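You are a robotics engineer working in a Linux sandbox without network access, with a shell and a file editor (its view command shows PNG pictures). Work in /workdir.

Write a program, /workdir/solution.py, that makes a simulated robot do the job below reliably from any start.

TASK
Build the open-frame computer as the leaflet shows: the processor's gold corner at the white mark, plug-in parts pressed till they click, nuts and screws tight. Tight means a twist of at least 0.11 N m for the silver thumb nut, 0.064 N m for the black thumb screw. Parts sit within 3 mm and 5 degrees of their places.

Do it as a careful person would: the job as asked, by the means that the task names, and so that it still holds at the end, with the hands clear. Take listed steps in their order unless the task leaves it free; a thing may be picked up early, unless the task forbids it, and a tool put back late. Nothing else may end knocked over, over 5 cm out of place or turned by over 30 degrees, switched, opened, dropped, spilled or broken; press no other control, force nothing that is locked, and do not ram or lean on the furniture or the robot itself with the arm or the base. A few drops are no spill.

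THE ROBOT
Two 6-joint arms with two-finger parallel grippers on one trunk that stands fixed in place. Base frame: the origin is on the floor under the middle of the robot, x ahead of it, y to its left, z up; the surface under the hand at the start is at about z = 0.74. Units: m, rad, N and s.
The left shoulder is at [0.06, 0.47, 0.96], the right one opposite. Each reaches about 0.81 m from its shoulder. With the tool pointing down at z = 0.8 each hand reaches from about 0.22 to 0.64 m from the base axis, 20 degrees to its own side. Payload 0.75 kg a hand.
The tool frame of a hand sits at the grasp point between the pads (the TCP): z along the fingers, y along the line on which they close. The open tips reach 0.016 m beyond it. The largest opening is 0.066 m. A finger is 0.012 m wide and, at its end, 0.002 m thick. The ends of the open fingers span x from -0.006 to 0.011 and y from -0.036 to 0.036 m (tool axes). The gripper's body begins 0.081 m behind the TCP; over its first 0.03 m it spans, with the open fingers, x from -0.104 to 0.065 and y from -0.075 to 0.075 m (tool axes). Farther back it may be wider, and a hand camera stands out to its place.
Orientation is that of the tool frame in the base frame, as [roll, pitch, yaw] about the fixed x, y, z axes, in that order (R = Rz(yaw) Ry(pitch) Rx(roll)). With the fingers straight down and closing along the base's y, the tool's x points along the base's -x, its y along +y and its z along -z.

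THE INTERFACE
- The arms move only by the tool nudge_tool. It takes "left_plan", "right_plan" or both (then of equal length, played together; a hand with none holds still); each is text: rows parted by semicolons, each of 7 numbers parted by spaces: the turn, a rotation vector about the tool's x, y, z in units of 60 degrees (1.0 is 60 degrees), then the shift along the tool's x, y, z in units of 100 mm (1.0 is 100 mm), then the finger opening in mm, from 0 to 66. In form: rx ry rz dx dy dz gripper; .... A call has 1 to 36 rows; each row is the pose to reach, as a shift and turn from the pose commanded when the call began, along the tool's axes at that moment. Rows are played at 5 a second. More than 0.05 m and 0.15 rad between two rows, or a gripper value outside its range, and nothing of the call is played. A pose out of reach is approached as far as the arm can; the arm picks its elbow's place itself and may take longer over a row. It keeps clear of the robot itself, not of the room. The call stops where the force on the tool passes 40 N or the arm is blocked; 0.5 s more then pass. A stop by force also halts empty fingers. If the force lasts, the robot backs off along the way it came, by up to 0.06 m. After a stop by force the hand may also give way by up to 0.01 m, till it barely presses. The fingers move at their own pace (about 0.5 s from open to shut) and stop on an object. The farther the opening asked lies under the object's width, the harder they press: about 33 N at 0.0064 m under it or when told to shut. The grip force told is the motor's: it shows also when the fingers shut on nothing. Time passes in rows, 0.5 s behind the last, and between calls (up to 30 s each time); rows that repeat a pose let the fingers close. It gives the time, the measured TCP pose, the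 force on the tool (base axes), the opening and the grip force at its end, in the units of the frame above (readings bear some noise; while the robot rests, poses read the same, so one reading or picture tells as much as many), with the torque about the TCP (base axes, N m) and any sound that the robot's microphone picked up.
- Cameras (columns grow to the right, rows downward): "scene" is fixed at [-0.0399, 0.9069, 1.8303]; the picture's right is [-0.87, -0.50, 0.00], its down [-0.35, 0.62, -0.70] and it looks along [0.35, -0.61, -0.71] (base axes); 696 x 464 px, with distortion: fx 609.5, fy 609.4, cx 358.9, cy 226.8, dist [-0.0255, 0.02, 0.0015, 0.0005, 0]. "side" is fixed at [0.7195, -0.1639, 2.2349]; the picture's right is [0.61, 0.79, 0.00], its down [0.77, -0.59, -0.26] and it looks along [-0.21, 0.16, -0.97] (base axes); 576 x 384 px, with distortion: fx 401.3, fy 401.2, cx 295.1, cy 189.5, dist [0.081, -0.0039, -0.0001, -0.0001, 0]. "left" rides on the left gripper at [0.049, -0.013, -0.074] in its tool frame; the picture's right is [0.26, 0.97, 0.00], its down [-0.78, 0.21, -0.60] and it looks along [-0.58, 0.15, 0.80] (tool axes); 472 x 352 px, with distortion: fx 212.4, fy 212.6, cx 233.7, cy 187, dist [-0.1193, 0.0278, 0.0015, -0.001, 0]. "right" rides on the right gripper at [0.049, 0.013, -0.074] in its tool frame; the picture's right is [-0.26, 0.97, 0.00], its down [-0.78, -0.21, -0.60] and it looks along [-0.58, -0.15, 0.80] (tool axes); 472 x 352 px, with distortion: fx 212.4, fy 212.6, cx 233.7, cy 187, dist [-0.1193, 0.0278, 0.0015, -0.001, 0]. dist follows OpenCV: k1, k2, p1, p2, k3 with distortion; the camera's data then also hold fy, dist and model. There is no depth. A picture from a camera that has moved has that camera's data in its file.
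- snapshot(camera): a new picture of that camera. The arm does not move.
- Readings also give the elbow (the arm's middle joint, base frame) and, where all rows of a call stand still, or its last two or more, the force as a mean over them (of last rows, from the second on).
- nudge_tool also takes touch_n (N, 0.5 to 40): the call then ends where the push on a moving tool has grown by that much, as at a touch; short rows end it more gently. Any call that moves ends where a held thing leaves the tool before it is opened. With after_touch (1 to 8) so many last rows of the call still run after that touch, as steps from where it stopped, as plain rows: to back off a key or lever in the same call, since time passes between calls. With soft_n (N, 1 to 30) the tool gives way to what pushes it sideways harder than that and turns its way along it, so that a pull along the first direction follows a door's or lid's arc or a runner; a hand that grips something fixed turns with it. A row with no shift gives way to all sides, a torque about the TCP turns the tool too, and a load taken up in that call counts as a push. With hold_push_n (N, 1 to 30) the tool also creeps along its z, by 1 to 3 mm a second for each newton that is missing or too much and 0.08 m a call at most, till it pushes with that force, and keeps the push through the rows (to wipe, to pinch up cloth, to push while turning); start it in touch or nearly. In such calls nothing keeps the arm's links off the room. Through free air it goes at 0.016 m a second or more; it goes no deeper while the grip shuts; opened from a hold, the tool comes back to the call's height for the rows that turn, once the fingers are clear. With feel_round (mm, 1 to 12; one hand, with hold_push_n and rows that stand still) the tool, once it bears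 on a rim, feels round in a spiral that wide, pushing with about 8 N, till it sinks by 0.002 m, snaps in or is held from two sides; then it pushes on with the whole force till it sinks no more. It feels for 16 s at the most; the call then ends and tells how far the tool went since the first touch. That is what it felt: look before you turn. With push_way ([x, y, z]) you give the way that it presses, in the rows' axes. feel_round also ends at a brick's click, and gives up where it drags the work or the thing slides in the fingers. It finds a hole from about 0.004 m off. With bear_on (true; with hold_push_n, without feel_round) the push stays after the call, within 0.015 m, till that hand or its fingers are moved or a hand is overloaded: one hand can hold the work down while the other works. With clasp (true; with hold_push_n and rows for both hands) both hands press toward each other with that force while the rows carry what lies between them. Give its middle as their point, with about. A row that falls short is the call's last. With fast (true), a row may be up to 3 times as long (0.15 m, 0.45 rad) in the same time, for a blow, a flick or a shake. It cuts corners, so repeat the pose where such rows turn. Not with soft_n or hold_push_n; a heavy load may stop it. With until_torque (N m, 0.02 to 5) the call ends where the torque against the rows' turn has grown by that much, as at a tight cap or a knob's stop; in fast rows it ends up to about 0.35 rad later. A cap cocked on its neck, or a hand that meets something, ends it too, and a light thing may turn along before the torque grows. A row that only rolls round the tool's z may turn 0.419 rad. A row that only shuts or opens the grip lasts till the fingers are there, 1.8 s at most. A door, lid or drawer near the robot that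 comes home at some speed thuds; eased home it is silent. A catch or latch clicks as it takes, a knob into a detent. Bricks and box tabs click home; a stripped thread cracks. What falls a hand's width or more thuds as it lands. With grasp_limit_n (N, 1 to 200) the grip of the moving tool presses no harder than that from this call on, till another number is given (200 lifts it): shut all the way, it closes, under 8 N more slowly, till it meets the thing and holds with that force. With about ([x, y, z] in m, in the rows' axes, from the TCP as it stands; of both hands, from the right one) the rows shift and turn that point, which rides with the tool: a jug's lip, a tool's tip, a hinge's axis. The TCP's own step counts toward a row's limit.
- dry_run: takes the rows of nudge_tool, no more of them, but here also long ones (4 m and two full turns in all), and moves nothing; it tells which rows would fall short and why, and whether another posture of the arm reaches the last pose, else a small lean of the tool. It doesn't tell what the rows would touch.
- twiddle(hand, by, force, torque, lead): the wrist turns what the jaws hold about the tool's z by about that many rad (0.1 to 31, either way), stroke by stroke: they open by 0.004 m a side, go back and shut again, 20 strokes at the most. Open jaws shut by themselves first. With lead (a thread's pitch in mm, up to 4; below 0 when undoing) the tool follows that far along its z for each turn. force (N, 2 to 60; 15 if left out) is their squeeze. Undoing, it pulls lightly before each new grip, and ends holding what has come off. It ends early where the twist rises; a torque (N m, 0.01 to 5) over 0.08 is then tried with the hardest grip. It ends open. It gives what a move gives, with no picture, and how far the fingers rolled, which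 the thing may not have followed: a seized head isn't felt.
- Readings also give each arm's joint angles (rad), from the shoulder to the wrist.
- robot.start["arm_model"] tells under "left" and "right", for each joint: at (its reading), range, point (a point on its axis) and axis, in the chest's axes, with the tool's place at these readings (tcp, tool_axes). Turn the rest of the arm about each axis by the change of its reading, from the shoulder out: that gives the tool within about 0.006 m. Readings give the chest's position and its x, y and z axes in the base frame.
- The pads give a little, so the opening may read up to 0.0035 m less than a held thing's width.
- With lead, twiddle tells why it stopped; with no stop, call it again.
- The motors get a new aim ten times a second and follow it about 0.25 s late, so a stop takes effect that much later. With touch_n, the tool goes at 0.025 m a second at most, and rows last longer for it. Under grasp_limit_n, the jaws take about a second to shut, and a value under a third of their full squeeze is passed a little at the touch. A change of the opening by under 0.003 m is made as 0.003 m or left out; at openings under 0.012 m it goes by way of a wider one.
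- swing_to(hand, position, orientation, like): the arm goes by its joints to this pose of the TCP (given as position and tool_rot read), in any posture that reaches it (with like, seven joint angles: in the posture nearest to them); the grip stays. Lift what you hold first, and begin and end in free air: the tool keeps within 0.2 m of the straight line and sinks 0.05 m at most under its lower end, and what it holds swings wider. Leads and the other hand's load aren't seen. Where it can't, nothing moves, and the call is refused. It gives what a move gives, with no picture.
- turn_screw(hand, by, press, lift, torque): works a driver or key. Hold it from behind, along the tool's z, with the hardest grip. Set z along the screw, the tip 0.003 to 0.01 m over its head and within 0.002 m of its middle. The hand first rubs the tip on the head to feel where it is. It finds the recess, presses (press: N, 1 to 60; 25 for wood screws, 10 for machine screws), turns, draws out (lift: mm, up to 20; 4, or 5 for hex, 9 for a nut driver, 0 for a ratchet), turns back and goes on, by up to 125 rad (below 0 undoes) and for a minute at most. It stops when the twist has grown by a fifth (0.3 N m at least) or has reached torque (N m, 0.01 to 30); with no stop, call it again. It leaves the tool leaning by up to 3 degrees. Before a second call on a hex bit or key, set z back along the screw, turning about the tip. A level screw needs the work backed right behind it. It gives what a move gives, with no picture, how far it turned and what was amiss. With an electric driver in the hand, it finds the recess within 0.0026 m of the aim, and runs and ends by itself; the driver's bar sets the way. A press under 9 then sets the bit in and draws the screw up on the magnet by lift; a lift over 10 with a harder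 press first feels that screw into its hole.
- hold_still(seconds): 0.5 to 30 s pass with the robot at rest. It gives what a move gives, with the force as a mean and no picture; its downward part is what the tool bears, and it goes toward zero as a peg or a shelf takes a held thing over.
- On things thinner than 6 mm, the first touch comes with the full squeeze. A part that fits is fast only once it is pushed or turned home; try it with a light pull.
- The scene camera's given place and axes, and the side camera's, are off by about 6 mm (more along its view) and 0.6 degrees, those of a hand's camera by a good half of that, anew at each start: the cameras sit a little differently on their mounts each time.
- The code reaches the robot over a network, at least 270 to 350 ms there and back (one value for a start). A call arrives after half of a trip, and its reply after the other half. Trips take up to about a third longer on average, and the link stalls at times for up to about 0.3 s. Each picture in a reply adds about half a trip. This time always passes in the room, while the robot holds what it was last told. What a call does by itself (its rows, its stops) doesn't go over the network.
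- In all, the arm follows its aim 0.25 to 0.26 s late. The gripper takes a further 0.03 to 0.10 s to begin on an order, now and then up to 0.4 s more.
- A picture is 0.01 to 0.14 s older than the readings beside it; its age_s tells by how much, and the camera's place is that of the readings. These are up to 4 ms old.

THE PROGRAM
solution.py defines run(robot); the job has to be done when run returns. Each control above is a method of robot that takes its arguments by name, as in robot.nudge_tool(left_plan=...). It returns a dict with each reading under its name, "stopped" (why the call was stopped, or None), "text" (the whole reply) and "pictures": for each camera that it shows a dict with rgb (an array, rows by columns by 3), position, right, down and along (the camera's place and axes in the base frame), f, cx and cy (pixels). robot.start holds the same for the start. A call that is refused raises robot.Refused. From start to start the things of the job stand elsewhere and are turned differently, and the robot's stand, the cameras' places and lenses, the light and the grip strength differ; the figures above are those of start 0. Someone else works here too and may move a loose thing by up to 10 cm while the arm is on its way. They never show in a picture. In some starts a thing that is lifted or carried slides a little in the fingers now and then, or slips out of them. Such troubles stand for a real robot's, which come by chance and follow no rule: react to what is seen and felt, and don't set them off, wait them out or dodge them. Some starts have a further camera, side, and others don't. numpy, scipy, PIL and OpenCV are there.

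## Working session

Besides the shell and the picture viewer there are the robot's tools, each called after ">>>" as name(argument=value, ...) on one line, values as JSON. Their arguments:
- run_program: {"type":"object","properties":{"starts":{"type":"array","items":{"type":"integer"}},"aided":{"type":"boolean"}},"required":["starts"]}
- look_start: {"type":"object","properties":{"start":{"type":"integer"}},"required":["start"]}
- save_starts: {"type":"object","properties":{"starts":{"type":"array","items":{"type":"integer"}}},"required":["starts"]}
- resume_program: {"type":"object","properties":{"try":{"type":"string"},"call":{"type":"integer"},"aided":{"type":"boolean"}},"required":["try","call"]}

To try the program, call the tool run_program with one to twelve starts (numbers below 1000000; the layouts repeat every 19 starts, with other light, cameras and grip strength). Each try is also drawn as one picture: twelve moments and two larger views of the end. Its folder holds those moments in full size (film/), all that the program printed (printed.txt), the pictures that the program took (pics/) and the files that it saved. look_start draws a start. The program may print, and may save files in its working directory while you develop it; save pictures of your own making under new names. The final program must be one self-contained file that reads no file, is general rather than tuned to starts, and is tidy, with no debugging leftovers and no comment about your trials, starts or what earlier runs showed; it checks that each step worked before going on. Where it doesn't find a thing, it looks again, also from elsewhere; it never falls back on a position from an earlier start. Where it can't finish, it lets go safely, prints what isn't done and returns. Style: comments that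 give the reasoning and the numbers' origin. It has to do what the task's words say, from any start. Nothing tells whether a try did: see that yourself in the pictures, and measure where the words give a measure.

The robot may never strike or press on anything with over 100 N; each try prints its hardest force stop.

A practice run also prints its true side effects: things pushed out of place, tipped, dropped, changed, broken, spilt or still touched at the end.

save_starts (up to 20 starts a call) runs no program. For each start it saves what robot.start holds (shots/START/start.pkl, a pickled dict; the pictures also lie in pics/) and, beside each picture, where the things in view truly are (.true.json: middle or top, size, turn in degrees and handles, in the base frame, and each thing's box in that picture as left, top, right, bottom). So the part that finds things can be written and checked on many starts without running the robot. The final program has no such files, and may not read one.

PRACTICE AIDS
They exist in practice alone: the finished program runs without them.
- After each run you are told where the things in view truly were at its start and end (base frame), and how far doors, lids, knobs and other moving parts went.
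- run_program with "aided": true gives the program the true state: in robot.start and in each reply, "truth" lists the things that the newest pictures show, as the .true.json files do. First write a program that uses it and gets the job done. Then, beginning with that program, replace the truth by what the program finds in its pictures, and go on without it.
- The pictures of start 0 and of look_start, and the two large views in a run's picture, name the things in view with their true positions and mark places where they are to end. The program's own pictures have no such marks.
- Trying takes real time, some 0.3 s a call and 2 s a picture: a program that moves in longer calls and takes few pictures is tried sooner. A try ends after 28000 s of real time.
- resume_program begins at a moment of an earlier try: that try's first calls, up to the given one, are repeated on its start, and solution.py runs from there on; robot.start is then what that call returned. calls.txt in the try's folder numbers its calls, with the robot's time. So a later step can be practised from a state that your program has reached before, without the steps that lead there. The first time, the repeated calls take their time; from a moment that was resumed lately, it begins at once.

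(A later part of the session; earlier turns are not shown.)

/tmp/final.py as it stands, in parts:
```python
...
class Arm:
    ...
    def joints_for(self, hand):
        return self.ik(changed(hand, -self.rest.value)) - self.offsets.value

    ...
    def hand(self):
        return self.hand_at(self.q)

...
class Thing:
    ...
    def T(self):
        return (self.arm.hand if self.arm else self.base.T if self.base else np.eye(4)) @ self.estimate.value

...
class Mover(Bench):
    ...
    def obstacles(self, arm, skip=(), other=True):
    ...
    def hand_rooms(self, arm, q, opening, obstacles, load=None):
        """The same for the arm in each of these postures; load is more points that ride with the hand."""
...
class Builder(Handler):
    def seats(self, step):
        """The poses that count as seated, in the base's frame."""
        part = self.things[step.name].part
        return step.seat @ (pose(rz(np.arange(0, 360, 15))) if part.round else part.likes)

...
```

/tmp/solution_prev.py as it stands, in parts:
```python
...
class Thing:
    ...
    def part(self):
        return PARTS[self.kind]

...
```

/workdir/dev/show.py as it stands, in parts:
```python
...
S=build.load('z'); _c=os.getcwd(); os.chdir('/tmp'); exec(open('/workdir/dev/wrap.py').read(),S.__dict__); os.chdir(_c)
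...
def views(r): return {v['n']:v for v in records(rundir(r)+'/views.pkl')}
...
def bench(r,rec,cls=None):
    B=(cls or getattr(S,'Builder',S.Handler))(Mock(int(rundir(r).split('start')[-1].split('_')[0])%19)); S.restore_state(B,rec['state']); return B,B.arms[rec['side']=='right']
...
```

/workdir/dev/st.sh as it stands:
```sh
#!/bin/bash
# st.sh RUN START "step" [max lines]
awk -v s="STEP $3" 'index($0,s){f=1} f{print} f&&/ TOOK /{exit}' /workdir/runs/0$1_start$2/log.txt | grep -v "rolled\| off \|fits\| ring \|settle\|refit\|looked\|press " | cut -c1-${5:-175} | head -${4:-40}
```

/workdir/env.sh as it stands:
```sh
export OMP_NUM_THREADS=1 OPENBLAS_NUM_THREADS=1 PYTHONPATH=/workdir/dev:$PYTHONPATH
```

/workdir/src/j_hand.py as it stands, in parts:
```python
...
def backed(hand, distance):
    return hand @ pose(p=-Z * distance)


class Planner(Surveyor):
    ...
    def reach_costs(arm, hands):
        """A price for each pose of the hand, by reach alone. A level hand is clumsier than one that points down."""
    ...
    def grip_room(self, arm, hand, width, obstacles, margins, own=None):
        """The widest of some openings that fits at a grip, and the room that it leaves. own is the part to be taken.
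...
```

```bash
cd /workdir; . ./env.sh; cat dev/why2.py; cat dev/dry.py; cat src/k_build.py
```

```text
from show import *
r,n,name=sys.argv[1],int(sys.argv[2]),sys.argv[3]; V=views(r); n=min(V,key=lambda k:abs(k-n)); B,arm=bench(r,V[n]); th=B.things[name]
print(n,th.found,np.round(th.T,3)); print([x for x in truths(r,name.split()[0]) if x[0]==n])
if not th.found: th.found=True
for arm in B.arms:
    hands=th.T@np.array([g.hand for g in th.part.grips]); c=B.reach_costs(arm,hands); obs=B.obstacles(arm,[th],other=False); names=['table','wall','stand']+[t.name for t in B.things.values() if t.found and t is not th]+['keepoff','upper']
    for k in np.argsort(c)[:int(sys.argv[4])]:
        if not np.isfinite(c[k]): break
        g=th.part.grips[k]; room,op=B.grip_room(arm,hands[k],g.width,obs,(0,3,5,7,10),(th.part.shape,th.T))
        q=arm.joints_for(np.array([S.backed(hands[k],d) for d in (0,.008,.02,.045)])); rr=B.hand_rooms(arm,q,op,obs).min(1)
        print(arm.side,k,'%.1f'%c[k],np.round(g.hand[:3,3]*1e3),np.round(hands[k][:3,2],2),'room %.1f'%(room*1e3),names[np.argmin(rr)],'%.1f'%(rr.min()*1e3))
st=[s for s in S.STEPS if s.name==name][0]; t=time.time()
try: leg=B.plan(th,B.things[st.base].T@B.seats(st)); print(leg.cost,leg.arm.side,leg.last,leg.grip.shove,np.round(leg.goal[:3,3],3))
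except S.Trouble as e: print(e)
print(time.time()-t)
"""dry.py layouts [steps]: the whole job on an ideal robot without pictures"""
from logs import *
import os, types, traceback
from mock import Mock
P=pickle.load(open('/workdir/dev/poses.pkl','rb'))
class Ideal(Mock):
    def __init__(s,n): super().__init__(n); s.o['stopped']=None; s.o['text']=''; s.B=None
    def nudge_tool(s,**kw):
        o=dict(super().nudge_tool(**kw))
        for a in s.B.arms:
            q=a.ik(s.cmd[a.side]); T=a.fk(q+a.sag(q)); o[a.side+'_position']=T[:3,3]; o[a.side+'_tool_rot']=S.Rotation.from_matrix(T[:3,:3]).as_euler('xyz')
            o[a.side+'_width']=max(o[a.side+'_width'], s.B.holding.get(a.side,0)); o[a.side+'_contact_force']=o[a.side+'_wrist_torque']=np.zeros(3)
        if getattr(s,'tw',0):
            for a in s.B.arms:
                if a.side+'_plan' in kw: o[a.side+'_width']=max(s.tw,o[a.side+'_width'])
            if 'until_torque' in kw:
                s.n+=1
                if s.n>6:
                    o['stopped']='torque'
        return o
    def twiddle(s,**kw):
        o=s.nudge_tool(); o['text']='twist'; return o
class Dry(S.Builder):
    verbose=False
    def __init__(s,n):
        r=Ideal(n); super().__init__(r); r.B=s; s.holding={}; s.floor=S.TABLE; s.clutter=np.zeros(S.MAP.SHAPE,np.float32); s.r=r
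        for a in s.arms: r.cmd[a.side]=a.command
        T=truth(n)
        for k,t in s.things.items():
            p=P[n].get(k,T.get(k))
            if p is not None and t.kind=='screw' and os.environ.get('FLIP') and abs(p[2,2])<.5: p=S.turned(p,S.Z*np.pi,S.apply(p,t.part.shape.centre))
            if p is not None: s.put(t,p,S.spread(1,1))
    def note(s,*w):
        if s.verbose or w[0] in('LEG','TROUBLE','twist','shove','shoved'): print('  ',round(s.r.o['t']),*[np.round(x,2) if isinstance(x,(float,np.ndarray)) else x for x in w])
    def glance(s,arm,*things):
        s.r.pics+=1; return types.SimpleNamespace(fits=[types.SimpleNamespace(quality=.5,weight=50) for t in things],T=arm.hand@arm.mount.value)
    def confirm(s,*a): pass
    def find_gold(s,*a): pass
    def fix(s,a): a.hover=lambda: a.play([a.ik(a.command)-(a.sag(a.q) if a.reply['stopped'] else 0)])
    def push(s,arm,hand,forces,point,wobble=1.2,aside=0): super().push(arm,hand,np.zeros(len(forces)),point,wobble)
    def pick(s,thing,leg): s.w=leg.grip.width; super().pick(thing,leg)
    def fingers_to(s,arm,opening,rows=2,squeeze=200):
        s.holding[arm.side]=s.w-.001 if rows>=4 else 0; super().fingers_to(arm,opening,rows)
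    def find_swing(s,thing,grip,angles,arms): thing.estimate.value=S.inv(grip)
    def inspect(s,thing,place,*a): thing.found=True; return True
    def check_trays(s): pass
    def find_again(s,step): s.things[step.name].found=True
    def tighten(s,step): s.r.tw=s.things[step.name].part.grips[0].width-.001; s.r.n=0; super().tighten(step); s.r.tw=0
    def feel_in(s,step,wanted): s.slide(s.things[step.name].arm,wanted(step.inside-1))
    def press(s,arm,hand,point,most,clicks): s.link.catches.append(1)
if __name__=='__main__':
    for n in map(int,sys.argv[1].split(',')):
        B=Dry(n); print('== layout',n); B.verbose=len(sys.argv)>3
        for st in S.STEPS:
            if len(sys.argv)>2 and sys.argv[2]!='all' and not any(k in st.name for k in sys.argv[2].split(',')):
                B.put_on(B.things[st.name],B.things[st.base],st.seat,S.spread(1,1)); continue
            t=time.time()
            try: B.install(st)
            except S.Trouble as e:
                print('  TROUBLE',st.name,e)
                for a in B.arms:
                    if a.held: B.detach(a); B.holding[a.side]=0
                B.put_on(B.things[st.name],B.things[st.base],st.seat,S.spread(1,1))
            print('  cpu %.1f'%(time.time()-t),st.name)
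        print('sim',round(B.r.o['t']),'calls',B.r.calls,'pics',B.r.pics)


# ----------------------------------------------------------------------------------------------
# Building the computer.
# ----------------------------------------------------------------------------------------------

# A part's seat on its base, and two heights above the seat (mm): where the part meets the rim of
# its place, and where it has surely got in. twist is what a thread is tightened to (N m).
Step = collections.namedtuple('Step', 'name seat entry inside clicks twist base', defaults=(False, 0, 'frame'))
STEPS = [
    Step('processor', at(0, 0, 21.4), 2.6, 1.2),
    Step('socket frame', at(0, 0, 24.1), 13, 11),
    Step('nut 1', at(0, -44, 30.1), 6.6, 4.7, twist=0.115),
    Step('nut 2', at(0, 44, 30.1), 6.6, 4.7, twist=0.115),
    Step('heat shield', at(53, 0, 21.5), 3.2, 2.4, True),
    Step('memory 1', at(5, 92.2, 19.2), 5.6, 4.2, True),
    Step('memory 2', at(5, 118.2, 19.2), 5.6, 4.2, True),
    Step('cooler', at(0, 0, 26.4), 3.7, 2.8, True),
    Step('fan', at(-35, 0, 31), 32, 29, base='cooler'),
    Step('sound card', at(153, -39.8, 18.6), 7.2, 5.6, True),
    Step('graphics card', at(90, -8, 18.6), 7.2, 5.6, True),
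    Step('screw 1', at(98, -116.6, 114.6), 10, 7, twist=0.07),
    Step('screw 2', at(160.5, -116.6, 114.6), 10, 7, twist=0.07),
    Step('disk', at(115, 166.1, 9), 20.4, 18.6, True)]


def leaning_hands(point, leans):
    """Poses of the hand with its tips on a point, at every yaw and leaning every way by these angles; and the angles."""
    options = [(lean, way, yaw) for lean in leans for way in (range(0, 360, 30) if lean else [0]) for yaw in range(0, 360, 15)]
    lean, way, yaw = np.array(options, float).T
    return pose(rz(way) @ ry(180 + lean) @ rz(way - yaw), point) @ pose(p=-TIP), lean


class Builder(Handler):
    def seats(self, step):
        """The poses that count as seated, in the base's frame."""
        part = self.things[step.name].part
        return step.seat @ (pose(rz(np.arange(0, 360, 15))) if part.round else part.likes)

    def offset(self, step):
        """How far a part is from its seat: the shift (mm, along the base's axes) and the angle (degrees)."""
        thing = self.things[step.name]
        local = inv(self.things[step.base].T) @ thing.T
        d = min((change(seat, local) for seat in self.seats(step)), key=lambda d: norm(d[3:]))
        return d[:3] / MM, (angle_between(local[:3, 2], Z) if thing.part.round else norm(d[3:])) / DEG

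    def report(self, word, step):
        arm = self.things[step.name].arm
        local = inv(self.things[step.base].T) @ self.things[step.name].T
        d = min((change(seat, local) for seat in self.seats(step)), key=lambda d: norm(d[3:]))
        self.note(word, d[:3] / MM, d[3:] / DEG, *((arm.force, arm.width * 1e3) if arm else ()))

    def sits(self, step):
        """Whether a part is in its place, or as far in as it gets before it is pressed or turned."""
        shift, angle = self.offset(step)
        if step.name == 'fan':  # Between its guides it can only be at their foot, and it is hard to see against the fins.
            return norm(shift[:2]) < 6 and shift[2] < 10 and angle < 8
        height = step.inside + 1 + bool(step.twist) / 2 if step.clicks or step.twist else min(step.inside + 0.5, 2.5)
        return norm(shift[:2]) < 3 and shift[2] < height and angle < (15 if step.twist else 6)

    def build_in(self, step, seated):
        """From here on a part moves with its base. A nut or screw stands on its thread, which is 4.4 mm long."""
        thing, base = self.things[step.name], self.things[step.base]
        local = inv(base.T) @ thing.T
        seat = min(self.seats(step), key=lambda seat: norm(change(seat, local)[3:]))
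        if seated:
            self.put_on(thing, base, seat, spread(0.7, 1))
        else:
            self.put_on(thing, base, moved(seat, Z * 4.4 * MM) if step.twist else local, spread(1, 1.5))

    def look_on(self, arms, step):
        things = [self.things[name] for name in (step.base, step.name) if name != 'frame']
        if things[-1].arm:
            self.loosen_grip(things[-1], 1.5)
        fits = [self.glance(arm, *things).fits[-1] for arm in arms]
        self.note('looked', [(fit.quality, fit.weight) for fit in fits])
        return np.mean([fit.quality for fit in fits])

    def feel_in(self, step, wanted):
        """Sets a part lightly on the rim of its place, and moves it round in growing rings until it sinks in."""
        thing = self.things[step.name]
        self.push(thing.arm, wanted(step.entry), [0, 0, 0, 1, 2, 3], thing.T[:3, 3], 1.5)
        self.report('down', step)
        drift, n = np.zeros(3), np.arange(16)
        for k in range(4):
            shift, _ = self.offset(step)
            if k and shift[2] < step.inside + 1 and norm(shift[:2]) < 1.5:
                break
            drift -= 0.5 * self.things[step.base].T[:3, :2] @ shift[:2] * MM
            ring = (spin(2, n * 0.55 + k) @ X) * (1.2 + 0.6 * k) * MM * np.minimum(1, np.minimum(n + 1, 15 - n) / 2)[:, None]
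            self.push(thing.arm, moved(wanted(shift[2] - 0.5), drift + ring), [3] * len(n), thing.T[:3, 3], 1.5)
            self.report('ring', step)

    def press(self, arm, hand, point, most, since):
        """Presses harder step by step until a catch is heard to take, then eases off. The robot stops by itself at 40 N."""
        with contextlib.suppress(Stopped):
            for force in np.arange(6, 28, 3.5):
                self.push(arm, hand, force - np.array([2, 1, 0]), point)
                self.note('press', force, (arm.hand - hand)[:3, 3] / MM, arm.force)
                if self.link.clicked(since) or norm(arm.force) > most or (arm.hand - hand)[2, 3] < -5 * MM:
                    break
            self.push(arm, arm.hand, np.linspace(force, 1, 4)[1:], point)

    def press_home(self, step, wanted, since):
        """Presses a held part till it clicks. One that sticks on the bevel beside its slot is rocked across the slot.

        The rocking grows slowly, so that the part creeps into the slot before it can slide off the rim.
        """
        thing = self.things[step.name]
        arm, n = thing.arm, np.arange(25)
        # A torque of more than some 0.3 N m would prise the fingers apart.
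        across = unit(arm.hand[:3, 1] * [1, 1, 0]) * 0.3 / max((arm.tip - thing.T[:3, 3])[2], 27 * MM)
        for k, share in enumerate((0, 0.6, 0.85, 1, 1)):
            if share:
                sway = np.sin(n * np.pi / 4) * np.linspace(share - 0.3, share, len(n))
                with contextlib.suppress(Stopped):
                    self.push(arm, wanted(self.offset(step)[0][2] - 1), np.minimum(5 + 3 * n, 10), thing.T[:3, 3], aside=across * sway[:, None])
                self.report('rocked', step)
            shift = self.offset(step)[0]
            astray = norm(shift[:2]) > 3.5
            self.press(arm, wanted(shift[2] - 3), thing.T[:3, 3], 0 if astray else 20 + 1.5 * k, since)
            if astray or self.link.clicked(since):
                return

    def insert(self, step, seat):
        """Puts the held part into its place, presses it home if it has a catch, and lets go."""
        thing, base = self.things[step.name], self.things[step.base]
        arm, things, since = thing.arm, [base, thing][step.base == 'frame':], len(self.link.catches)
        # The fan's top ends level with the cooler's, which leaves no room for a finger. It slides down the rest of its guides by itself.
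        last = 16 if step.name == 'fan' else step.inside - 1 if step.twist else 0

        def wanted(height):
            # The fan slides down along the cooler's fins, so it comes toward them from the side.
            aside = -base.T[:3, 0] * max(height - step.entry - 4, 0) * 0.7 * (step.name == 'fan')
            return self.hand_for(arm, moved(base.T @ seat, (Z * height + aside) * MM))

        self.clear_for(arm, base.T[:3, 3], (base.T @ seat)[:3, 3])
        self.go(arm, arm.joints_for(wanted(step.entry + 27)))
        arms = self.watch(arm, thing, (step.entry + 27) * MM)
        # A screw fits with 0.3 or more, unless it was taken the wrong way round.
        if self.look_on(arms, step) < 0.27 - 2 * self.leniency(thing) and thing.kind == 'screw':
            thing.misfits += 1
            self.let_go(arm)
            raise Trouble('the screw sat askew in the fingers')
        self.report('over', step)
        # A part that is in but has not clicked is left to the fingertips only after more tries; a memory module might fall over.
        patience = 5 if thing.kind == 'memory' else int(step.clicks)
        for attempt in range(patience + 3):
            # The memory's slots have posts at their ends that stand 10 mm above the rim.
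            hover = step.entry + (13 if thing.kind == 'memory' else 7)
            self.settle(arm, lambda: wanted(hover), things, 1.0 * MM, 3.5 * MM, 4)
            self.look_on(arms[:1], step)
            self.report('hover', step)
            if norm(self.offset(step)[0][:2]) > 1.8 or self.offset(step)[1] > 2:
                self.settle(arm, lambda: wanted(hover), things, 1.0 * MM, 3.5 * MM, 3)
            self.feel_in(step, wanted)
            self.look_on(arms, step)
            self.report('seen', step)
            shift, angle = self.offset(step)
            if shift[2] < -4 and step.clicks and not self.link.clicked(since):  # Nothing gets that deep without a click.
                self.slide(arm, wanted(step.entry + 27))
                raise Trouble(f'the {thing.kind} has gone down beside its place')
            if shift[2] > step.entry + 1 + 2 * step.clicks or norm(shift[:2]) > 3 or angle > 7:
                continue
            heights = np.r_[np.arange(shift[2], last, -2), min(last, shift[2])]
            self.push(arm, np.array([wanted(height) for height in heights]), [3 * (last < 10)] * len(heights), thing.T[:3, 3], 1.5)
            self.report('slid', step)
            if step.clicks:
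                self.press_home(step, wanted, since)
            if self.link.clicked(since):
                break
            self.look_on(arms, step)
            self.report('home?', step)
            shift = self.offset(step)[0]
            enough = step.inside + 1 + attempt / 4 if step.twist else max(last + 3, min(step.inside, 3))
            if shift[2] < enough and norm(shift[:2]) < 3 + last / 5 and attempt >= patience:
                self.push(arm, arm.hand, [2 * (last < 10), 1 * (last < 10)], thing.T[:3, 3])
                break
        else:
            self.slide(arm, wanted(step.entry + 27))
            raise Trouble(f'the {thing.kind} does not go in')
        self.release(arm)
        self.belief.loosen(self.things['frame'].estimate, pushed(0.5))
        if not self.link.clicked(since):
            thing.estimate.value = moved(thing.T, -Z * (self.offset(step)[0][2] - 2) * MM * (step.name == 'fan'))
            self.belief.loosen(thing.estimate, spread(np.array([0.7, 0.7, 0.5 + last / 4]), 1))
            self.look_on(arms, step)
            self.report('let go', step)
            if not self.sits(step):
                raise Trouble(f'the {thing.kind} does not sit in its place')
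        self.build_in(step, self.link.clicked(since) or not (step.clicks or step.twist))

    def press_top(self, step):
        """Presses a part home with the shut fingertips."""
        thing = self.things[step.name]
        hands, lean = leaning_hands(apply(thing.T, np.r_[thing.part.centre[:2], thing.part.shape.high[:, 2].max()]), (0, 10, 20, 30))
        # The tips are longest along the tool's x, so that goes across a narrow top.
        long_side = (self.things[step.base].T @ step.seat)[:3, np.argmax(np.ptp(thing.part.shape.outline, axis=0)[:2])]
        arm, k = self.best_hand(hands, (lean / 20) ** 2 + 2 * np.abs(hands[:, :3, 0] @ long_side), 4 * MM, [thing])
        local = inv(thing.T) @ hands[k]
        self.clear_for(arm, thing.T[:3, 3])
        self.go(arm, arm.joints_for(moved(thing.T @ local, Z * 35 * MM)), max(arm.opening, 35 * MM))  # They may still be round the part.
        self.look_on([arm], step)
        self.report('to press', step)
        if not self.sits(step):
            self.put(thing, thing.T, spread(2, 2), thing.J)
            raise Trouble(f'the {thing.kind} does not sit in its place')
        arm.opening = 3 * MM
        self.settle(arm, lambda: moved(thing.T @ local, Z * 9 * MM), [], 1.2 * MM, 4 * MM)
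        since = len(self.link.catches)
        self.push(arm, thing.T @ local, [0, 0, 1, 2, 3], arm.tip)
        self.press(arm, moved(thing.T @ local, Z * ((arm.hand - thing.T @ local)[2, 3] - 3 * MM)), arm.tip, 28, since)
        self.slide(arm, moved(arm.hand, Z * 35 * MM))
        self.belief.loosen(self.things['frame'].estimate, pushed(0.5))
        self.belief.loosen(thing.estimate, spread(np.array([0.5, 0.5, 2]), 1))

    def latch(self, step, since):
        """Presses a part till it clicks. If twice is not enough, it is taken out and put in anew."""
        thing = self.things[step.name]
        for attempt in range(6):
            if self.link.clicked(since):
                return self.build_in(step, True)
            if attempt == 2:
                self.put(thing, thing.T, spread(1, 1), thing.J)
                self.bring(step, True)
            elif attempt < 5:
                self.press_top(step)
        raise Trouble(f'the {thing.kind} does not click')

    def tighten(self, step):
        """Turns a nut or screw down by strokes of nearly a full turn of the wrist; its thread takes some six turns.

        The pads roll off a head that stands still for 0.6 rad. So a long stroke ends at the first sign
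        of a twist, and the full twist is then given by slow, short strokes, each from a fresh grip.
        """
        thing = self.things[step.name]
        width, tips = thing.part.grips[0].width, Z * (thing.part.shape.high[:, 2].max() - 8 * MM)
        wide, shut = width + 12 * MM, 0 if thing.kind == 'nut' else width - 8 * MM
        hands, lean = leaning_hands(apply(thing.T, tips), (0, 3, 6, 9, 12, 15, 18))
        arm, k = self.best_hand(hands, lean / 2, wide - 2 * MM, [thing])
        self.park(self.other(arm))
        self.approach(arm, thing, inv(thing.T) @ hands[k], wide)
        self.note('twist', arm.side, arm.hand[:3, 2], (arm.tip - apply(thing.T, tips)) * 1e3, arm.q)

        def stroke(start, angle, pace, twist, press=False):
            """Whether the twist was reached."""
            arm.hover()
            arm.roll(start - arm.q[5], wide)
            self.note('off', (apply(thing.T, tips) - arm.tip) * 1e3)
            if norm(apply(thing.T, tips) - arm.tip) > 3 * MM:
                self.settle(arm, lambda: moved(arm.hand, apply(thing.T, tips) - arm.tip), [], 1.5 * MM, 2.2 * MM)
            self.fingers_to(arm, shut, 1)
            if not -2.6 * MM < arm.width - width < 3 * MM:
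                self.put(thing, thing.T, spread(2, 5), thing.J)
                raise Trouble(f'the {thing.kind} is not on its thread')
            if press:
                self.push(arm, arm.hand, [2, 4], arm.tip)
            with contextlib.suppress(Stopped):
                arm.roll(angle, shut, pace, until_torque=twist)
            self.note('rolled', arm.q[5] - start, arm.width * 1e3, arm.reply[arm.side + '_grasp_force'], arm.reply[arm.side + '_wrist_torque'], arm.reply[arm.side + '_contact_force'])
            sunk = min((arm.q[5] - start) / (2 * np.pi) * 0.7 * MM, (thing.estimate.value - step.seat)[2, 3])
            thing.estimate.value = moved(thing.estimate.value, -Z * sunk)
            return 'torque' in str(arm.reply['stopped'])

        low, high = arm.LOW[5] + 0.05, arm.HIGH[5] - 0.05
        for count in range(13):
            stroke(low, high - low, 0.2, 0.04, count in (0, 1, 8, 9))
            start = np.clip(arm.q[5], low, high - 0.9)
            if arm.reply['stopped'] and any(stroke(start, 0.5, 0.03, step.twist) for _ in range(3)):
                # A little more, for a margin: the pads slip before they can harm the thread.
                with contextlib.suppress(Stopped):
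                    arm.roll(0.15, shut, 0.03)
                self.note('tight', arm.width * 1e3, arm.reply[arm.side + '_wrist_torque'])
                break
        else:
            self.put(thing, thing.T, spread(2, 5), thing.J)
            raise Trouble(f'the {thing.kind} does not get tight')
        arm.hover()
        self.release(arm)
        self.belief.loosen(self.things['frame'].estimate, pushed(1))
        self.build_in(step, True)

    def find_again(self, step):
        """A part that was lost sight of is mostly where it last was, or has dropped into its place."""
        thing = self.things[step.name]
        if thing.centre[2] > TABLE:
            poses, seat = [thing.T], self.things[step.base].T @ step.seat
            if norm(thing.centre - apply(seat, thing.part.centre)) < 0.06:
                poses += [moved(seat, Z * height * MM) for height in (0, step.inside)]
            if thing.name in HOLDERS and norm(thing.centre - apply(self.in_holder(thing)[0], thing.part.centre)) < 0.06:
                poses.append(self.in_holder(thing)[0])
            if thing.part.round and len(poses) == 1:
                return self.find(thing)
            thing.found, views = True, []
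            for _ in range(2):
                views.append(self.look(thing.centre, min(0.115 + 1.5 * thing.part.shape.radius, 0.27), (60, 45, 75), earlier=views, skip=thing))
            thing.found = False
            evidence = self.evidence(views)
            guesses = [self.weigh(thing, evidence, T, spread(2 + 0.03 * thing.part.shape.radius / MM, 4), lying=T is poses[0]) for T in poses]
            self.note('again', *[f'{g.merit:.2f}/{g.colour:.2f}' for g in guesses])
            for guess in sorted(guesses, key=lambda guess: -guess.merit):
                if guess.colour > 0.3 and self.adopt(thing, guess, 0.4 if guess.colour < 1.2 else 0.33):
                    return
        self.find(thing)

    def bring(self, step, anew=False):
        """Takes a part to its place, by way of other grips if need be. With anew it is first taken out of that place."""
        thing, base = self.things[step.name], self.things[step.base]
        lift = Z * step.inside * MM * bool(step.twist or step.name == 'fan')
        for _ in range(8):
            if not thing.arm:
                self.check_trays()
            if not thing.found:
                self.find_again(step)
            if step.name == 'processor' and not thing.arm:
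                self.find_gold(thing)
            if not (thing.arm or anew) and self.sits(step):
                return self.build_in(step, not (step.clicks or step.twist))
            leg = self.plan(thing, moved(base.T @ self.seats(step), lift))
            self.note('LEG', step.name, leg.arm.side, leg.cost, leg.last, (thing.T @ leg.grip.hand)[:3, 2], (leg.goal @ leg.grip.carried)[:3, 2],
                      leg.goal[:3, 3], leg.goal[2, :3], leg.grip.hand is leg.grip.carried, 'SHOVE' * bool(leg.grip.shove.any()))
            seat = inv(base.T) @ moved(leg.goal, -lift)
            if leg.grip.shove.any():
                self.shove(thing, leg)
                continue
            if not thing.arm:
                self.pick(thing, leg)
                if norm(change(inv(leg.grip.carried), thing.estimate.value)[3:]) > 10 * DEG:
                    continue
            if leg.last:
                return self.insert(step, seat)
            self.set_down(thing, leg)
        raise Trouble(f'the {thing.kind} could not be turned the right way up')

    def recover(self, thing):
        """After a mishap: takes the hands away from what they touch, and doubts what may have moved."""
        for arm in self.arms:
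            with contextlib.suppress(Trouble):
                arm.hover()
            close = self.path_rooms(arm, arm.q[None]).min() < 12 * MM
            if arm.held and not arm.holds():
                self.detach(arm)
            with contextlib.suppress(Trouble):
                if close and not arm.held:
                    self.release(arm)
            with contextlib.suppress(Trouble):
                if close or arm.held:
                    self.rise(arm)
                if self.path_rooms(arm, arm.q[None]).min() > 12 * MM:
                    arm.play(arm.wobbling([arm.ik(arm.command)], 1.6))
                    arm.resync()
        if thing.arm:
            self.find_swing(thing, inv(thing.estimate.value), np.arange(-36, 37, 6), [thing.arm])
        frame = self.things['frame']
        if norm((thing.centre - frame.centre)[:2]) < 0.25:
            self.belief.loosen(frame.estimate, pushed(2))
            with contextlib.suppress(Trouble):
                self.look(frame.centre, 0.3, (70, 55))
        thing.found = bool(thing.arm or thing.base)

    def install(self, step):
        thing, since = self.things[step.name], len(self.link.catches)
        thing.found &= not thing.part.round  # So far a nut or screw is only known roughly.
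        for attempt in range(10):
            try:
                if not thing.base:
                    self.bring(step, step.clicks and attempt % 2 and not self.link.clicked(since))
                if step.name == 'processor':
                    self.find_gold(thing)
                    if not self.sits(step):
                        self.put(thing, thing.T, spread(1, 1), thing.J)
                        raise Trouble('its gold corner is not at the mark')
                if step.twist:
                    self.tighten(step)
                if step.clicks:
                    self.latch(step, since)
                return
            except Trouble as trouble:
                print(f'{step.name}: {trouble}; trying again')
                self.note('TROUBLE', step.name, trouble)
                self.recover(thing)
        raise Trouble(f'the {thing.kind} could not be fitted')

    def check_catches(self):
        """If a catch was heard to let go, all the plug-in parts are pressed again until it has taken."""
        steps = [step for step in STEPS if step.clicks]
        for step in steps[::-1]:
            if sum(self.link.catches) < len(steps):
                with contextlib.suppress(Trouble):
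                    self.press_top(step)
        if sum(self.link.catches) < len(steps):
            raise Trouble('a plug-in part has come loose again')

    def let_go(self, arm):
        """Puts what a hand holds back into its holder or on a free spot; failing that, on whatever is under it."""
        thing = arm.held
        try:
            goals = self.spots(thing, 100) if thing.part.stands else self.in_holder(thing)[0][None]
            self.set_down(thing, self.plan(thing, goals))
        except Trouble:
            if arm.held:
                with contextlib.suppress(Trouble):
                    arm.play(arm.ik(moved(arm.command, -Z * np.arange(1, 36)[:, None] * 8 * MM)), touch_n=8)
                self.release(arm)

    def finish(self):
        for arm in self.arms:
            with contextlib.suppress(Trouble):
                if arm.held:
                    self.let_go(arm)
            with contextlib.suppress(Trouble):
                self.park(arm)
```

```bash
cd /workdir; . ./env.sh; cd dev; timeout 200 python3 why2.py 36_243 574 "sound card" 6
```

```text
574 True [[ 1.    0.01  0.    0.48]
 [-0.01  1.    0.01 -0.26]
 [-0.   -0.01  1.    0.75]
 [ 0.    0.    0.    1.  ]]
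[]
right 37 0.2 [  5. -39.  68.] [-0.   -0.14 -0.99] room 6.8 right tray 16.0
right 39 0.2 [  5. -40.  68.] [-0.   -0.01 -1.  ] room 6.5 right tray 16.7
right 41 0.2 [  5. -41.  68.] [-0.    0.12 -0.99] room 5.6 right tray 15.6
right 50 0.2 [  5. -43.  67.] [ 0.    0.7  -0.71] room 4.1 right tray 15.9
right 13 0.2 [ 5. -5. 68.] [-0.   -0.01 -1.  ] room 9.9 graphics card 12.7
right 38 0.2 [  5. -40.  68.] [-0.   -0.01 -1.  ] room 6.9 right tray 16.7
no way to take the sound card to its place
36.64839506149292
```

```bash
cd /workdir; . ./env.sh; dev/st.sh 36 233 "memory" 70
```

```text
398 1073 STEP memory 1
398 1073 LEG memory 1 left 0.94 True [-0.126 0.033 -0.991] [0.132 0.002 -0.991] [0.359 -0.021 0.76] [-0.001 -0.001 1] True 
401 1083 confirm memory 1 0.587
409 1098 shut 6 7 32.8
411 1100 lifted 6 [-0.8 1.8 0.6 -0.7 -3.7 0.1]
415 1113 over [1.5 0 40.4] [-0.3 -7.4 0.3] [-3.4 6.5 -2.1] 6
422 1126 hover [0.6 1.2 17.6] [0.176 0.025 0.229] [1.9 -1.5 -1.6] 6
423 1129 down [-0.7 -0.9 7.7] [-0.089 -0.075 -0.076] [-2.9 5.1 2.5] 6
429 1149 seen [-0.1 3 -3.8] [1.8 -0.3 -0.3] [-8.5 17.1 9.6] 6
434 1157 hover [0 0.5 18.9] [0.237 -0.409 0.111] [3.3 -5.2 -2.5] 6
435 1161 down [-1.8 2 3.6] [0.532 0.425 0.01] [-1.9 2.1 0.6] 6
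438 1166 seen [-0.6 -0.4 2.8] [0.133 -0.426 0.478] [2.5 -2.4 2.8] 6
439 1170 slid [-0.9 1.7 2.4] [0.367 0.106 0.207] [-3.5 5.3 2.4] 6
444 1186 rocked [-2.6 8.6 -5.1] [1.9 0.8 0.1] [5.3 -6.5 5.3] 6
448 1190 home? [-1.5 6.2 -3.2] [0.86 -0.456 0.011] [3.9 -5.8 -0.1] 6
456 1204 hover [-0.5 1.3 20] [0.21 -0.006 -0.028] [-3.3 5.5 -2] 6
457 1208 down [-1.6 1.8 3.3] [0.287 0.081 -0.299] [2.4 -4.5 0.2] 6
460 1213 seen [-0.1 0.2 2.8] [0.082 -0.462 0.003] [-4.1 5.9 1] 6
461 1217 slid [-0.3 0 2.7] [-0.145 -0.057 -0.043] [0.5 -1.4 3] 6
466 1232 rocked [-3.3 9.8 -6.2] [1.8 0.9 0.1] [-5.8 11.9 10.1] 6
470 1237 home? [-2.5 6 -3.4] [0.739 -0.462 -0.042] [1.1 -1.7 -1.4] 6
477 1249 hover [-0.6 2.3 12] [0.442 0.383 0.129] [9 -13.9 -3.4] 6
482 1259 down [-0.9 -2.2 6.5] [-0.346 -0.187 -0.129] [-1.2 0.4 2.3] 6
488 1279 seen [-0.1 2.6 -4.2] [1.6 -0.8 -0.3] [-12.8 21.2 7.7] 6
489 1282 TROUBLE memory 1 the memory has gone down beside its place
495 1291 swing 0.51@-9 0.51@-9 0.54@-9 0.54@-9 0.57@-9 0.59@-9
497 1296 LEG memory 1 left 0.897 True [-0.045 0.036 -0.998] [0.12 0.038 -0.992] [0.361 -0.021 0.76] [-0.001 -0.001 1] True 
501 1306 SHIFTS 0.391 [0.459 0.399 0.176 0.463]
502 1306 over [1.7 -0.7 37] [-1.9 -8.4 -0.6] [-2.5 2.6 -2.6] 6
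508 1318 hover [-0.4 0.4 13.4] [-0.374 -0.659 0.132] [6.4 -10 -1.9] 6
509 1322 down [-1.6 1.2 4] [0.284 0.161 0.012] [-11.9 17.1 2.6] 6
512 1326 SHIFTS 0.497 [0.211 0.23 0.444 0.355]
512 1326 seen [-0.2 0.2 3.4] [0.695 -0.481 -0.144] [-10.6 16.7 3.9] 6
513 1331 slid [-0.1 -1 3.3] [-0.062 -0.203 0.053] [7 -12.7 8.1] 6
517 1344 rocked [-0.7 -1.4 2.2] [-0.072 -0.314 -0.132] [7.3 -11.6 14.7] 6
522 1360   * nudge_tool None heard: snap
522 1360 rocked [-1.2 -1.2 -3] [0.085 -0.304 -0.39] [0.5 -1.3 13.1] 6
526 1367 TOOK memory 1 295 real 2.44e+03 cpu 189
```

```bash
cd /workdir; . ./env.sh; cd dev; cat > why3.py <<'EOF'
from show import *
r,n,name=sys.argv[1],int(sys.argv[2]),sys.argv[3]; V=views(r); n=min(V,key=lambda k:abs(k-n)); B,arm=bench(r,V[n]); th=B.things[name]
st=[s for s in S.STEPS if s.name==name][0]; goals=B.things[st.base].T@B.seats(st)
print(np.round(B.things['frame'].T,3)); print(np.round(goals,3))
for t in B.things.values():
    if t.found: print(t.name,np.round(t.centre,3),np.round(t.T[:3,2],2),t.base.name if t.base else None)
for arm in B.arms:
  for goal in goals:
    hands=goal@np.array([g.carried for g in th.part.grips]); c=B.reach_costs(arm,hands); obs=B.obstacles(arm,[th],other=False); names=['table','wall','stand']+[t.name for t in B.things.values() if t.found and t is not th]+['keepoff','upper']
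    ct=B.reach_costs(arm,th.T@np.array([g.hand for g in th.part.grips]))
    for k in np.argsort(c)[:int(sys.argv[4])]:
        if not np.isfinite(c[k]): break
        g=th.part.grips[k]; room=min(B.grip_room(arm,hands[k],g.width,obs,[m])[0] for m in (0,4))
        q=arm.joints_for(np.array([S.backed(hands[k],d) for d in (0,.008,.02,.045)])); rr=B.hand_rooms(arm,q,g.width+.008,obs).min(1)
        print(arm.side,k,'%.1f take %.1f'%(c[k],ct[k]),np.round(g.hand[:3,3]*1e3),np.round(hands[k][:3,2],2),'room %.1f'%(room*1e3),names[np.argmin(rr)],'%.1f'%(rr.min()*1e3))
EOF
timeout 200 python3 why3.py 36_243 574 "sound card" 10; cat show.py
```

```text
[[ 1.    0.   -0.    0.4 ]
 [-0.    1.    0.    0.04]
 [ 0.   -0.    1.    0.74]
 [ 0.    0.    0.    1.  ]]
[[[ 1.    0.   -0.    0.56]
  [-0.    1.    0.   -0.01]
  [ 0.   -0.    1.    0.76]
  [ 0.    0.    0.    1.  ]]]
frame [0.46 0.06 0.8 ] [-0.  0.  1.] None
left tray [0.46 0.36 0.75] [0. 0. 1.] None
right tray [ 0.46 -0.25  0.76] [-0. -0.  1.] None
leaflet [ 0.84 -0.21  0.87] [-0. -0.  1.] None
cloth [0.89 0.19 0.79] [0. 0. 1.] None
processor [0.4  0.04 0.76] [-0.  0.  1.] frame
socket frame [0.4  0.04 0.77] [-0.  0.  1.] frame
nut 1 [ 0.4  -0.01  0.78] [-0.  0.  1.] frame
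nut 2 [0.4  0.08 0.78] [-0.  0.  1.] frame
heat shield [0.46 0.04 0.77] [-0.  0.  1.] frame
memory 1 [0.41 0.13 0.78] [-0.  0.  1.] frame
memory 2 [0.41 0.15 0.78] [-0.  0.  1.] frame
cooler [0.4  0.04 0.83] [0. 0. 1.] frame
fan [0.37 0.04 0.84] [0. 0. 1.] cooler
sound card [ 0.48 -0.27  0.8 ] [0.   0.01 1.  ] None
graphics card [ 0.61 -0.25  0.77] [ 0.21  0.98 -0.01] None
screw 1 [ 0.37 -0.36  0.75] [1. 0. 0.] None
screw 2 [ 0.3  -0.25  0.75] [0. 1. 0.] None
disk [0.56 0.29 0.8 ] [0. 0. 1.] None
left 52 1.2 take inf [ 5. 33. 67.] [-0.   -0.71 -0.71] room 23.8 frame 23.8
left 53 1.2 take inf [ 5. 33. 67.] [-0.   -0.71 -0.71] room 22.0 frame 22.0
left 54 1.9 take inf [ 5. 32. 67.] [-0.   -0.61 -0.79] room 23.8 frame 23.8
left 55 1.9 take inf [ 5. 32. 67.] [-0.   -0.61 -0.79] room 22.0 frame 22.0
right 51 0.9 take 0.2 [  5. -43.  67.] [ 0.    0.71 -0.71] room -7.4 frame -7.4
right 50 0.9 take 0.2 [  5. -43.  67.] [ 0.    0.71 -0.71] room -7.3 frame -7.3
right 49 1.2 take 0.2 [  5. -42.  67.] [ 0.    0.61 -0.79] room -7.9 frame -7.9
right 48 1.2 take 0.2 [  5. -42.  67.] [ 0.    0.61 -0.79] room -7.2 frame -7.2
right 25 1.6 take 0.2 [ 5. -8. 67.] [ 0.    0.71 -0.71] room -9.5 frame -9.5
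right 24 1.6 take 0.2 [ 5. -8. 67.] [ 0.    0.71 -0.71] room -9.4 frame -9.4
right 96 2.0 take 2.8 [ -1. -74. 101.] [-0.05  1.   -0.  ] room -6.7 graphics card -6.7
right 104 2.0 take 0.7 [ -1. -75. 109.] [-0.05  1.   -0.  ] room -6.7 graphics card -6.7
right 108 2.0 take 3.0 [ -2. -76. 101.] [-0.05  1.   -0.  ] room -6.7 graphics card -6.7
right 121 2.0 take 2.1 [ -2. -79. 105.] [-0.05  1.   -0.  ] room -6.7 graphics card -6.7
"""show.py RUN n,n,n [names] [half] : pictures of a run with the fitted models"""
from replay import *
from mock import Mock
import os
S=build.load('z'); _c=os.getcwd(); os.chdir('/tmp'); exec(open('/workdir/dev/wrap.py').read(),S.__dict__); os.chdir(_c)
import replay; replay.S=S
def records(f):
    with open(f,'rb') as h:
        while True:
            try: yield pickle.load(h)
            except EOFError: return
def rundir(r): return r if os.path.isdir(r) else glob.glob(f'/workdir/runs/*{r.split("_")[0]}_start{r.split("_")[1]}')[0]
def views(r): return {v['n']:v for v in records(rundir(r)+'/views.pkl')}
def calls(r): return {c[0]:c for c in records(rundir(r)+'/calls.pkl')}
def bench(r,rec,cls=None):
    B=(cls or getattr(S,'Builder',S.Handler))(Mock(int(rundir(r).split('start')[-1].split('_')[0])%19)); S.restore_state(B,rec['state']); return B,B.arms[rec['side']=='right']
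def zoomed(v,p,names,half=.05,size=380):
    px,d=v.project(np.array(p)); r=half*v.f/d; sc=size/2/r; k=4 if sc>3 else 2
    im=overlay(v,names,k) if names else cv2.resize((255*(v.rgb/255.)**(1/1.4)).astype(np.uint8),None,fx=k,fy=k,interpolation=cv2.INTER_CUBIC); c=(px+.5)*k
    return np.ascontiguousarray(cv2.warpAffine(im,np.array([[sc/k,0,size/2-c[0]*sc/k],[0,sc/k,size/2-c[1]*sc/k]]),(size,size))[::-1,::-1])
def grid(ims,cols=4):
    ims=list(ims)
    while len(ims)%cols and len(ims)>cols: ims.append(ims[0]*0)
    save(np.vstack([np.hstack(ims[i:i+cols]) for i in range(0,len(ims),cols)]))
def label(im,t): cv2.putText(im,str(t),(4,16),0,.55,(255,255,0),1); return im
def truths(r,name):
    for n,c in calls(r).items():
        for t in c[3].get('truth') or []:
            if name in t['name']: yield n,t['centre'],t['yaw'],t['tilt']
if __name__=='__main__':
    ims=[]; names=sys.argv[2].split(','); half=float(sys.argv[3])/1000
    for spec in sys.argv[1].split('+'):
        r,ns=spec.split(':'); V=views(r)
        for n in (min(V,key=lambda k:abs(k-int(x))) for x in ns.split(",")):
            B,arm=bench(r,V[n]); B.link.robot.snapshot=lambda camera:{'pictures':{camera:V[n]['pic']}}
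            th=[B.things[k] for k in names]; v=B.refresh(B.glance(arm,*[t for t in th if t.found]))
            nm=[k for k in names if k in v.scene] if len(sys.argv)<5 else []
            ims.append(label(zoomed(v,S.apply(th[0].T,th[0].part.shape.centre),nm,half) if half else np.ascontiguousarray(overlay(v,nm or [arm.side+' fingers'],1)[::-1,::-1][40:-40,40:-40]),f'{r} {n}'))
    grid(ims,4 if half else 3)
```

```bash
cd /workdir; . ./env.sh; dev/st.sh 36 233 "memory 2" 70; grep -n "STEP\|SHIFTS\|frame" runs/036_start233/log.txt | head -50
```

```text
526 1367 STEP memory 2
526 1367 LEG memory 2 left 1.14 True [-0.124 0.024 -0.992] [0.132 0.001 -0.991] [0.36 0.005 0.76] [-0.001 -0.001 1] True 
529 1380 confirm memory 2 0.528
536 1392 shut 6 7 32.6
538 1394 lifted 6 [-3.3 2.3 4 -1.3 -5.2 0.2]
542 1407 over [2.5 2.3 37.9] [-0.5 -8.2 -0.1] [0.3 0.9 -1.9] 6
545 1412 hover [-0.6 -0 21.1] [-0.137 0.262 -0.143] [-2.5 3.6 0.7] 6
546 1417 down [1.7 0.3 4.4] [0.058 -0.108 -0.054] [0.6 -0.5 4.8] 6
549 1422 seen [0.4 1.3 4.1] [0.099 -0.045 -0.015] [-2.4 6 4.3] 6
550 1426 slid [1 0.1 3.9] [-0.013 -0.273 -0.144] [-7.6 11.5 9.2] 6
555 1441 rocked [0.8 -0.4 -1.1] [-0.152 -0.15 0.102] [-1.4 2.8 12.8] 6.2
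561 1459 rocked [-0.7 -1.8 -10] [-0.17 -0.346 -0.309] [5.2 -9.6 15.5] 6
566 1475 rocked [-0.5 -1.5 -9.9] [-0.118 -0.402 -0.251] [3.2 -6.8 16.1] 6
572 1493 rocked [-0.6 -1.3 -10] [-0.235 -0.281 -0.267] [-2.1 0.1 18.5] 6
579 1504 home? [2.7 -1.5 -6] [0.1 -8.3 0.4] [-6.6 11.7 -0.2] 6
587 1518 hover [2.6 2.1 20.5] [0.1 3.2 -0.4] [-0.2 -0.2 -2.4] 6
593 1532 down [-4.2 -1.6 5.3] [-0.048 0.346 -0.034] [-4.9 6.8 -0.2] 6
598 1546 seen [-1 -1.8 4.6] [-0.08 0.807 0.325] [2.1 -5.5 0.3] 6.1
599 1551 slid [-0.2 -2 3.1] [-0.383 0.02 0.273] [4.5 -6.8 4] 6
604 1566 rocked [-2.3 -1.6 0.4] [-0.226 0.097 0.154] [5.7 -9.1 11.5] 6
610 1584 rocked [-3.3 -1.7 0.1] [-0.12 0.17 0.054] [5.2 -8.5 14.4] 6.1
614 1589 home? [-2.9 -4 3.8] [-1.2 0.2 -0.1] [5.8 -8.1 -1.5] 6
621 1602 hover [-1.1 -0.1 20.8] [0.021 0.22 0.013] [-3.5 5.2 -1.8] 6
622 1605 down [0.1 -1.5 8.2] [-0.401 -0.261 -0.071] [-2.2 3.9 2.1] 6
626 1615 seen [-0.1 -0.3 4.5] [0.592 -0.003 -0.772] [-0.6 1.3 2.2] 6
627 1619 slid [-0 -0.4 4.4] [0.178 -0.118 -0.52] [-5.9 10.8 6.8] 6
632 1635 rocked [0.2 -0.4 4.3] [-0.174 -0.285 -0.434] [0.7 -0.9 15.7] 6
638 1653 rocked [0.1 -0.7 4.3] [0.04 -0.287 -0.176] [-1 1.8 15] 6
644 1670 rocked [0.1 2.7 2.8] [0.319 0.136 -0.106] [-3.6 6.8 14.5] 6.1
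649 1686 rocked [0.2 2.7 2.7] [0.315 -0.031 -0.107] [-0.2 0.6 17.6] 6.1
656 1697 home? [-0.6 1.8 3.6] [2.9 3.1 0.2] [1.2 -3.1 -0.5] 6.2
663 1711 hover [1.2 -1.7 28.1] [-0.724 -0.841 -0.056] [-0.6 2.4 -0.6] 6.1
668 1722 down [1 0.6 4.9] [-0.073 0.001 0.008] [-1.2 0.8 4] 6.1
671 1726 seen [3.7 -0.1 5.3] [-0.195 -0.199 -0.198] [-0.1 0.1 5.7] 6
675 1734 hover [-0.9 1 18.3] [0.262 0.186 0.141] [0.3 0 -1.5] 6
676 1738 down [-0.1 -1.2 7.7] [-0.431 -0.243 -0.094] [-5.6 7.4 3.1] 6
682 1757 seen [-0.4 1.9 4.6] [-0.791 -0.273 -0.346] [-6.1 8.7 9.3] 6
683 1762 slid [0.4 2.1 4.4] [0.191 0.004 -0.104] [-2.3 4.2 8.1] 6
688 1777 rocked [0 2.5 4.1] [0.3 -0.108 -0.038] [3.8 -4.5 17.9] 6
693 1793 rocked [0.4 2.3 3.8] [0.307 -0.159 -0.203] [-3.1 5.5 17.4] 6
698 1806   * nudge_tool stopped in row 21 (left hand): the force on the tool passed its limit at 40 N (the readings are from after the stop); the commanded pose is now the mea
698 1806 rocked [0.3 2.5 3.7] [0.302 0.298 0.048] [-1.3 1.1 0.6] 6
703 1820   * nudge_tool stopped in row 21 (left hand): the force on the tool passed its limit at 40 N (the readings are from after the stop); the commanded pose is now the mea
703 1820 rocked [0.4 2.5 3.5] [0.416 0.243 0.063] [-1.8 -0.4 1.2] 6
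709 1829 home? [-0.2 2.4 4.7] [-0.216 -0.353 0.008] [1.7 -3.9 3.4] 6
714 1842 TROUBLE memory 2 something is in the way of the hand
720 1851 swing 0.49@-4 0.49@-4 0.49@-4 0.49@-4 0.49@-4 0.46@-5
722 1856 LEG memory 2 left 2.03 True [0.057 0.063 -0.996] [0.142 0.039 -0.989] [0.351 0.012 0.76] [-0.001 -0.001 1] True 
727 1867 over [3.8 -1 40.4] [-2.6 -6.8 0.1] [2.7 -3.3 -1.9] 6
735 1881 hover [1.2 1.6 15.4] [0.554 -0.669 0.174] [-0.8 3 -1.2] 6
741 1893 down [-1.2 -1.6 6.6] [-0.396 -0.073 -0.186] [-3.7 6.7 -0.5] 6
747 1912 seen [-0.489 0.961 -0.125] [1.4 0.4 0] [-8.5 13.8 3.6] 6.1
748 1916 slid [-0.549 0.962 0.601] [0.231 0.116 0.134] [-2.1 3.2 2.8] 6.1
753 1931 rocked [-0.439 0.976 -0.346] [0.117 -0.274 -0.175] [-1.3 2 13.6] 6.2
758 1947 rocked [-1.4 0.8 -0.5] [0.276 -0.158 -0.161] [4.5 -8 14] 6.2
763 1962 rocked [-1.1 0.7 -0.7] [0.274 -0.043 -0.152] [4 -6.8 16.3] 6.2
769 1980 rocked [-2.4 0.7 -0.4] [0.378 -0.097 -0.264] [0.8 -1.6 13.1] 6.2
776 1991 home? [-2.7 0.8 -0.2] [0.2 2 0.1] [3.5 -4.2 -1.3] 6.1
779 1996 hover [0.1 0.2 16.7] [0.132 -0.093 0.088] [5.9 -10.2 -3.3] 6
780 2000 down [-2.1 1.7 5.1] [0.282 0.33 0.039] [-2.7 5.4 -0.2] 6
784 2010 seen [0.3 1 3.1] [-0.075 -0.322 -0.162] [-3.3 5 0.6] 6
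785 2014 slid [-2.3 1.2 0.3] [0.195 0.363 0.032] [-2.6 2.8 0.9] 6
790 2030 rocked [-3.4 1.2 -0.4] [0.297 0.248 -0.029] [0.3 0.7 12.5] 6.2
794 2034 home? [-4.1 0.7 0.6] [0.3 1.1 0.1] [2.6 -1 -1.5] 6.1
798 2042 hover [0.5 0.4 19.6] [0.267 -0.245 -0.09] [3.5 -4.8 -2.8] 6.1
799 2045 down [-2.5 2.1 3] [0.569 0.421 -0.088] [0.5 0.7 0] 6
805 2065 seen [-0.605 0.411 -0.301] [0.491 0.987 0.074] [-3 2.8 5.6] 6.1
806 2068 slid [-0.529 0.53 -0.198] [0.07 0.191 0.121] [-2.4 5.5 1.3] 6.1
811 2084 rocked [-1 0.5 -0.6] [0.057 -0.092 0.049] [-1.1 0.4 12.8] 6.2
816 2099 rocked [-1.5 0.4 -1] [0.164 0.023 0.005] [3.6 -5.5 14.9] 6.4
10:31 126 STEP processor
75:122 341 STEP socket frame
76:122 341 LEG socket frame right 1.42 True [0.001 0.012 -1] [0.001 0 -1] [0.354 -0.112 0.765] [0.001 0 1] True 
78:124 347 confirm socket frame 0.4
106:156 408 TOOK socket frame 67 real 957 cpu 119
107:156 408 STEP nut 1
172:252 680 STEP nut 2
197:288 775 refit frame 0.246 307 0.247 [0.067 0.026 0.038]
202:291 779 refit frame 0.244 307 0.252 [-0.019 -0.287 -0.024]
245:353 972 STEP heat shield
270:384 1042 refit frame 0.193 367 0.429 [-1 -2.5 -1.3]
279:391 1058 refit frame 0.254 366 0.376 [-0.9 -1.5 -0.1]
280:392 1058 SHIFTS 0.491 [0.234 0.317 0.24 0.371]
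288:398 1073 STEP memory 1
378:501 1306 SHIFTS 0.391 [0.459 0.399 0.176 0.463]
391:512 1326 SHIFTS 0.497 [0.211 0.23 0.444 0.355]
405:526 1367 STEP memory 2
449:578 1504 refit frame 0.261 429 0.396 [-2.1 -2.4 0.3]
459:587 1518 refit frame 0.107 411 0.386 [-3.9 -1.1 -0]
462:589 1522 refit frame 0.283 293 0.33 [1.7 0.4 0.1]
465:591 1526 refit frame 0.243 297 0.335 [2.3 0.4 0.1]
488:616 1593 refit frame 0.272 288 0.321 [1.4 0.5 0.2]
534:663 1711 refit frame 0.264 407 0.406 [-1.9 0.7 0.1]
543:670 1726 refit frame 0.266 408 0.428 [-2 0.7 0.1]
544:671 1726 refit frame 0.278 251 0.351 [1.6 0.2 -0]
547:673 1731 refit frame 0.266 254 0.366 [1.7 0.3 0.1]
590:720 1851 refit frame 0.139 275 0.304 [-1.1 2.7 0.4]
694:837 2151 refit frame 0.108 219 0.279 [-1.8 3.5 -0.3]
697:839 2155 refit frame 0.277 466 0.281 [-0.078 0.244 0.111]
701:842 2161 refit frame 0.0855 377 0.352 [-1.3 3 0.5]
711:859 2195 SHIFTS 0.494 [0.249 0.309 0.297 0.296]
744:895 2292 SHIFTS 0.361 [0.123 0.134 0.126 0.25]
747:897 2297 refit frame 0.198 209 0.25 [-0.5 1.3 0.4]
748:897 2297 SHIFTS 0.385 [0.139 0.158 0.16 0.255]
754:901 2306 refit frame 0.292 411 0.328 [0.3 15.2 -0.1]
757:903 2309 refit frame 0.164 201 0.154 [-2 2.1 0]
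758:903 2309 SHIFTS 0.414 [0.343 0.382 0.179 0.352]
762:906 2315 SHIFTS 0.398 [0.116 0.163 0.207 0.195]
768:919 2347 SHIFTS 0.483 [0.431 0.444 0.47 0.367]
779:927 2365 refit frame 0.272 402 0.302 [-1.8 -9.4 0.3]
802:954 2440 refit frame 0.0895 405 0.293 [-3.4 -11.4 -0.3]
810:963 2454 refit frame 0.104 317 0.374 [-5.5 9.6 -0.6]
816:972 2472 refit frame 0.072 282 0.291 [-6 14.5 0.8]
818:974 2478 refit frame 0.279 583 0.506 [-0.5 13.4 -0.1]
820:979 2496 SHIFTS 0.429 [0.406 0.237 0.222 0.437]
861:1024 2614 refit frame 0.263 230 0.369 [-2 0.1 -0.4]
869:1032 2630 refit frame 0.0441 326 0.165 [-7.9 12.7 1.1]
872:1038 2654 refit frame 0.243 438 0.355 [-0.7 16.2 -0.2]
873:1039 2654 refit frame 0.157 287 0.296 [-2.1 7.4 2.3]
876:1041 2659 refit frame 0.137 278 0.266 [-2.6 6.4 1.6]
```

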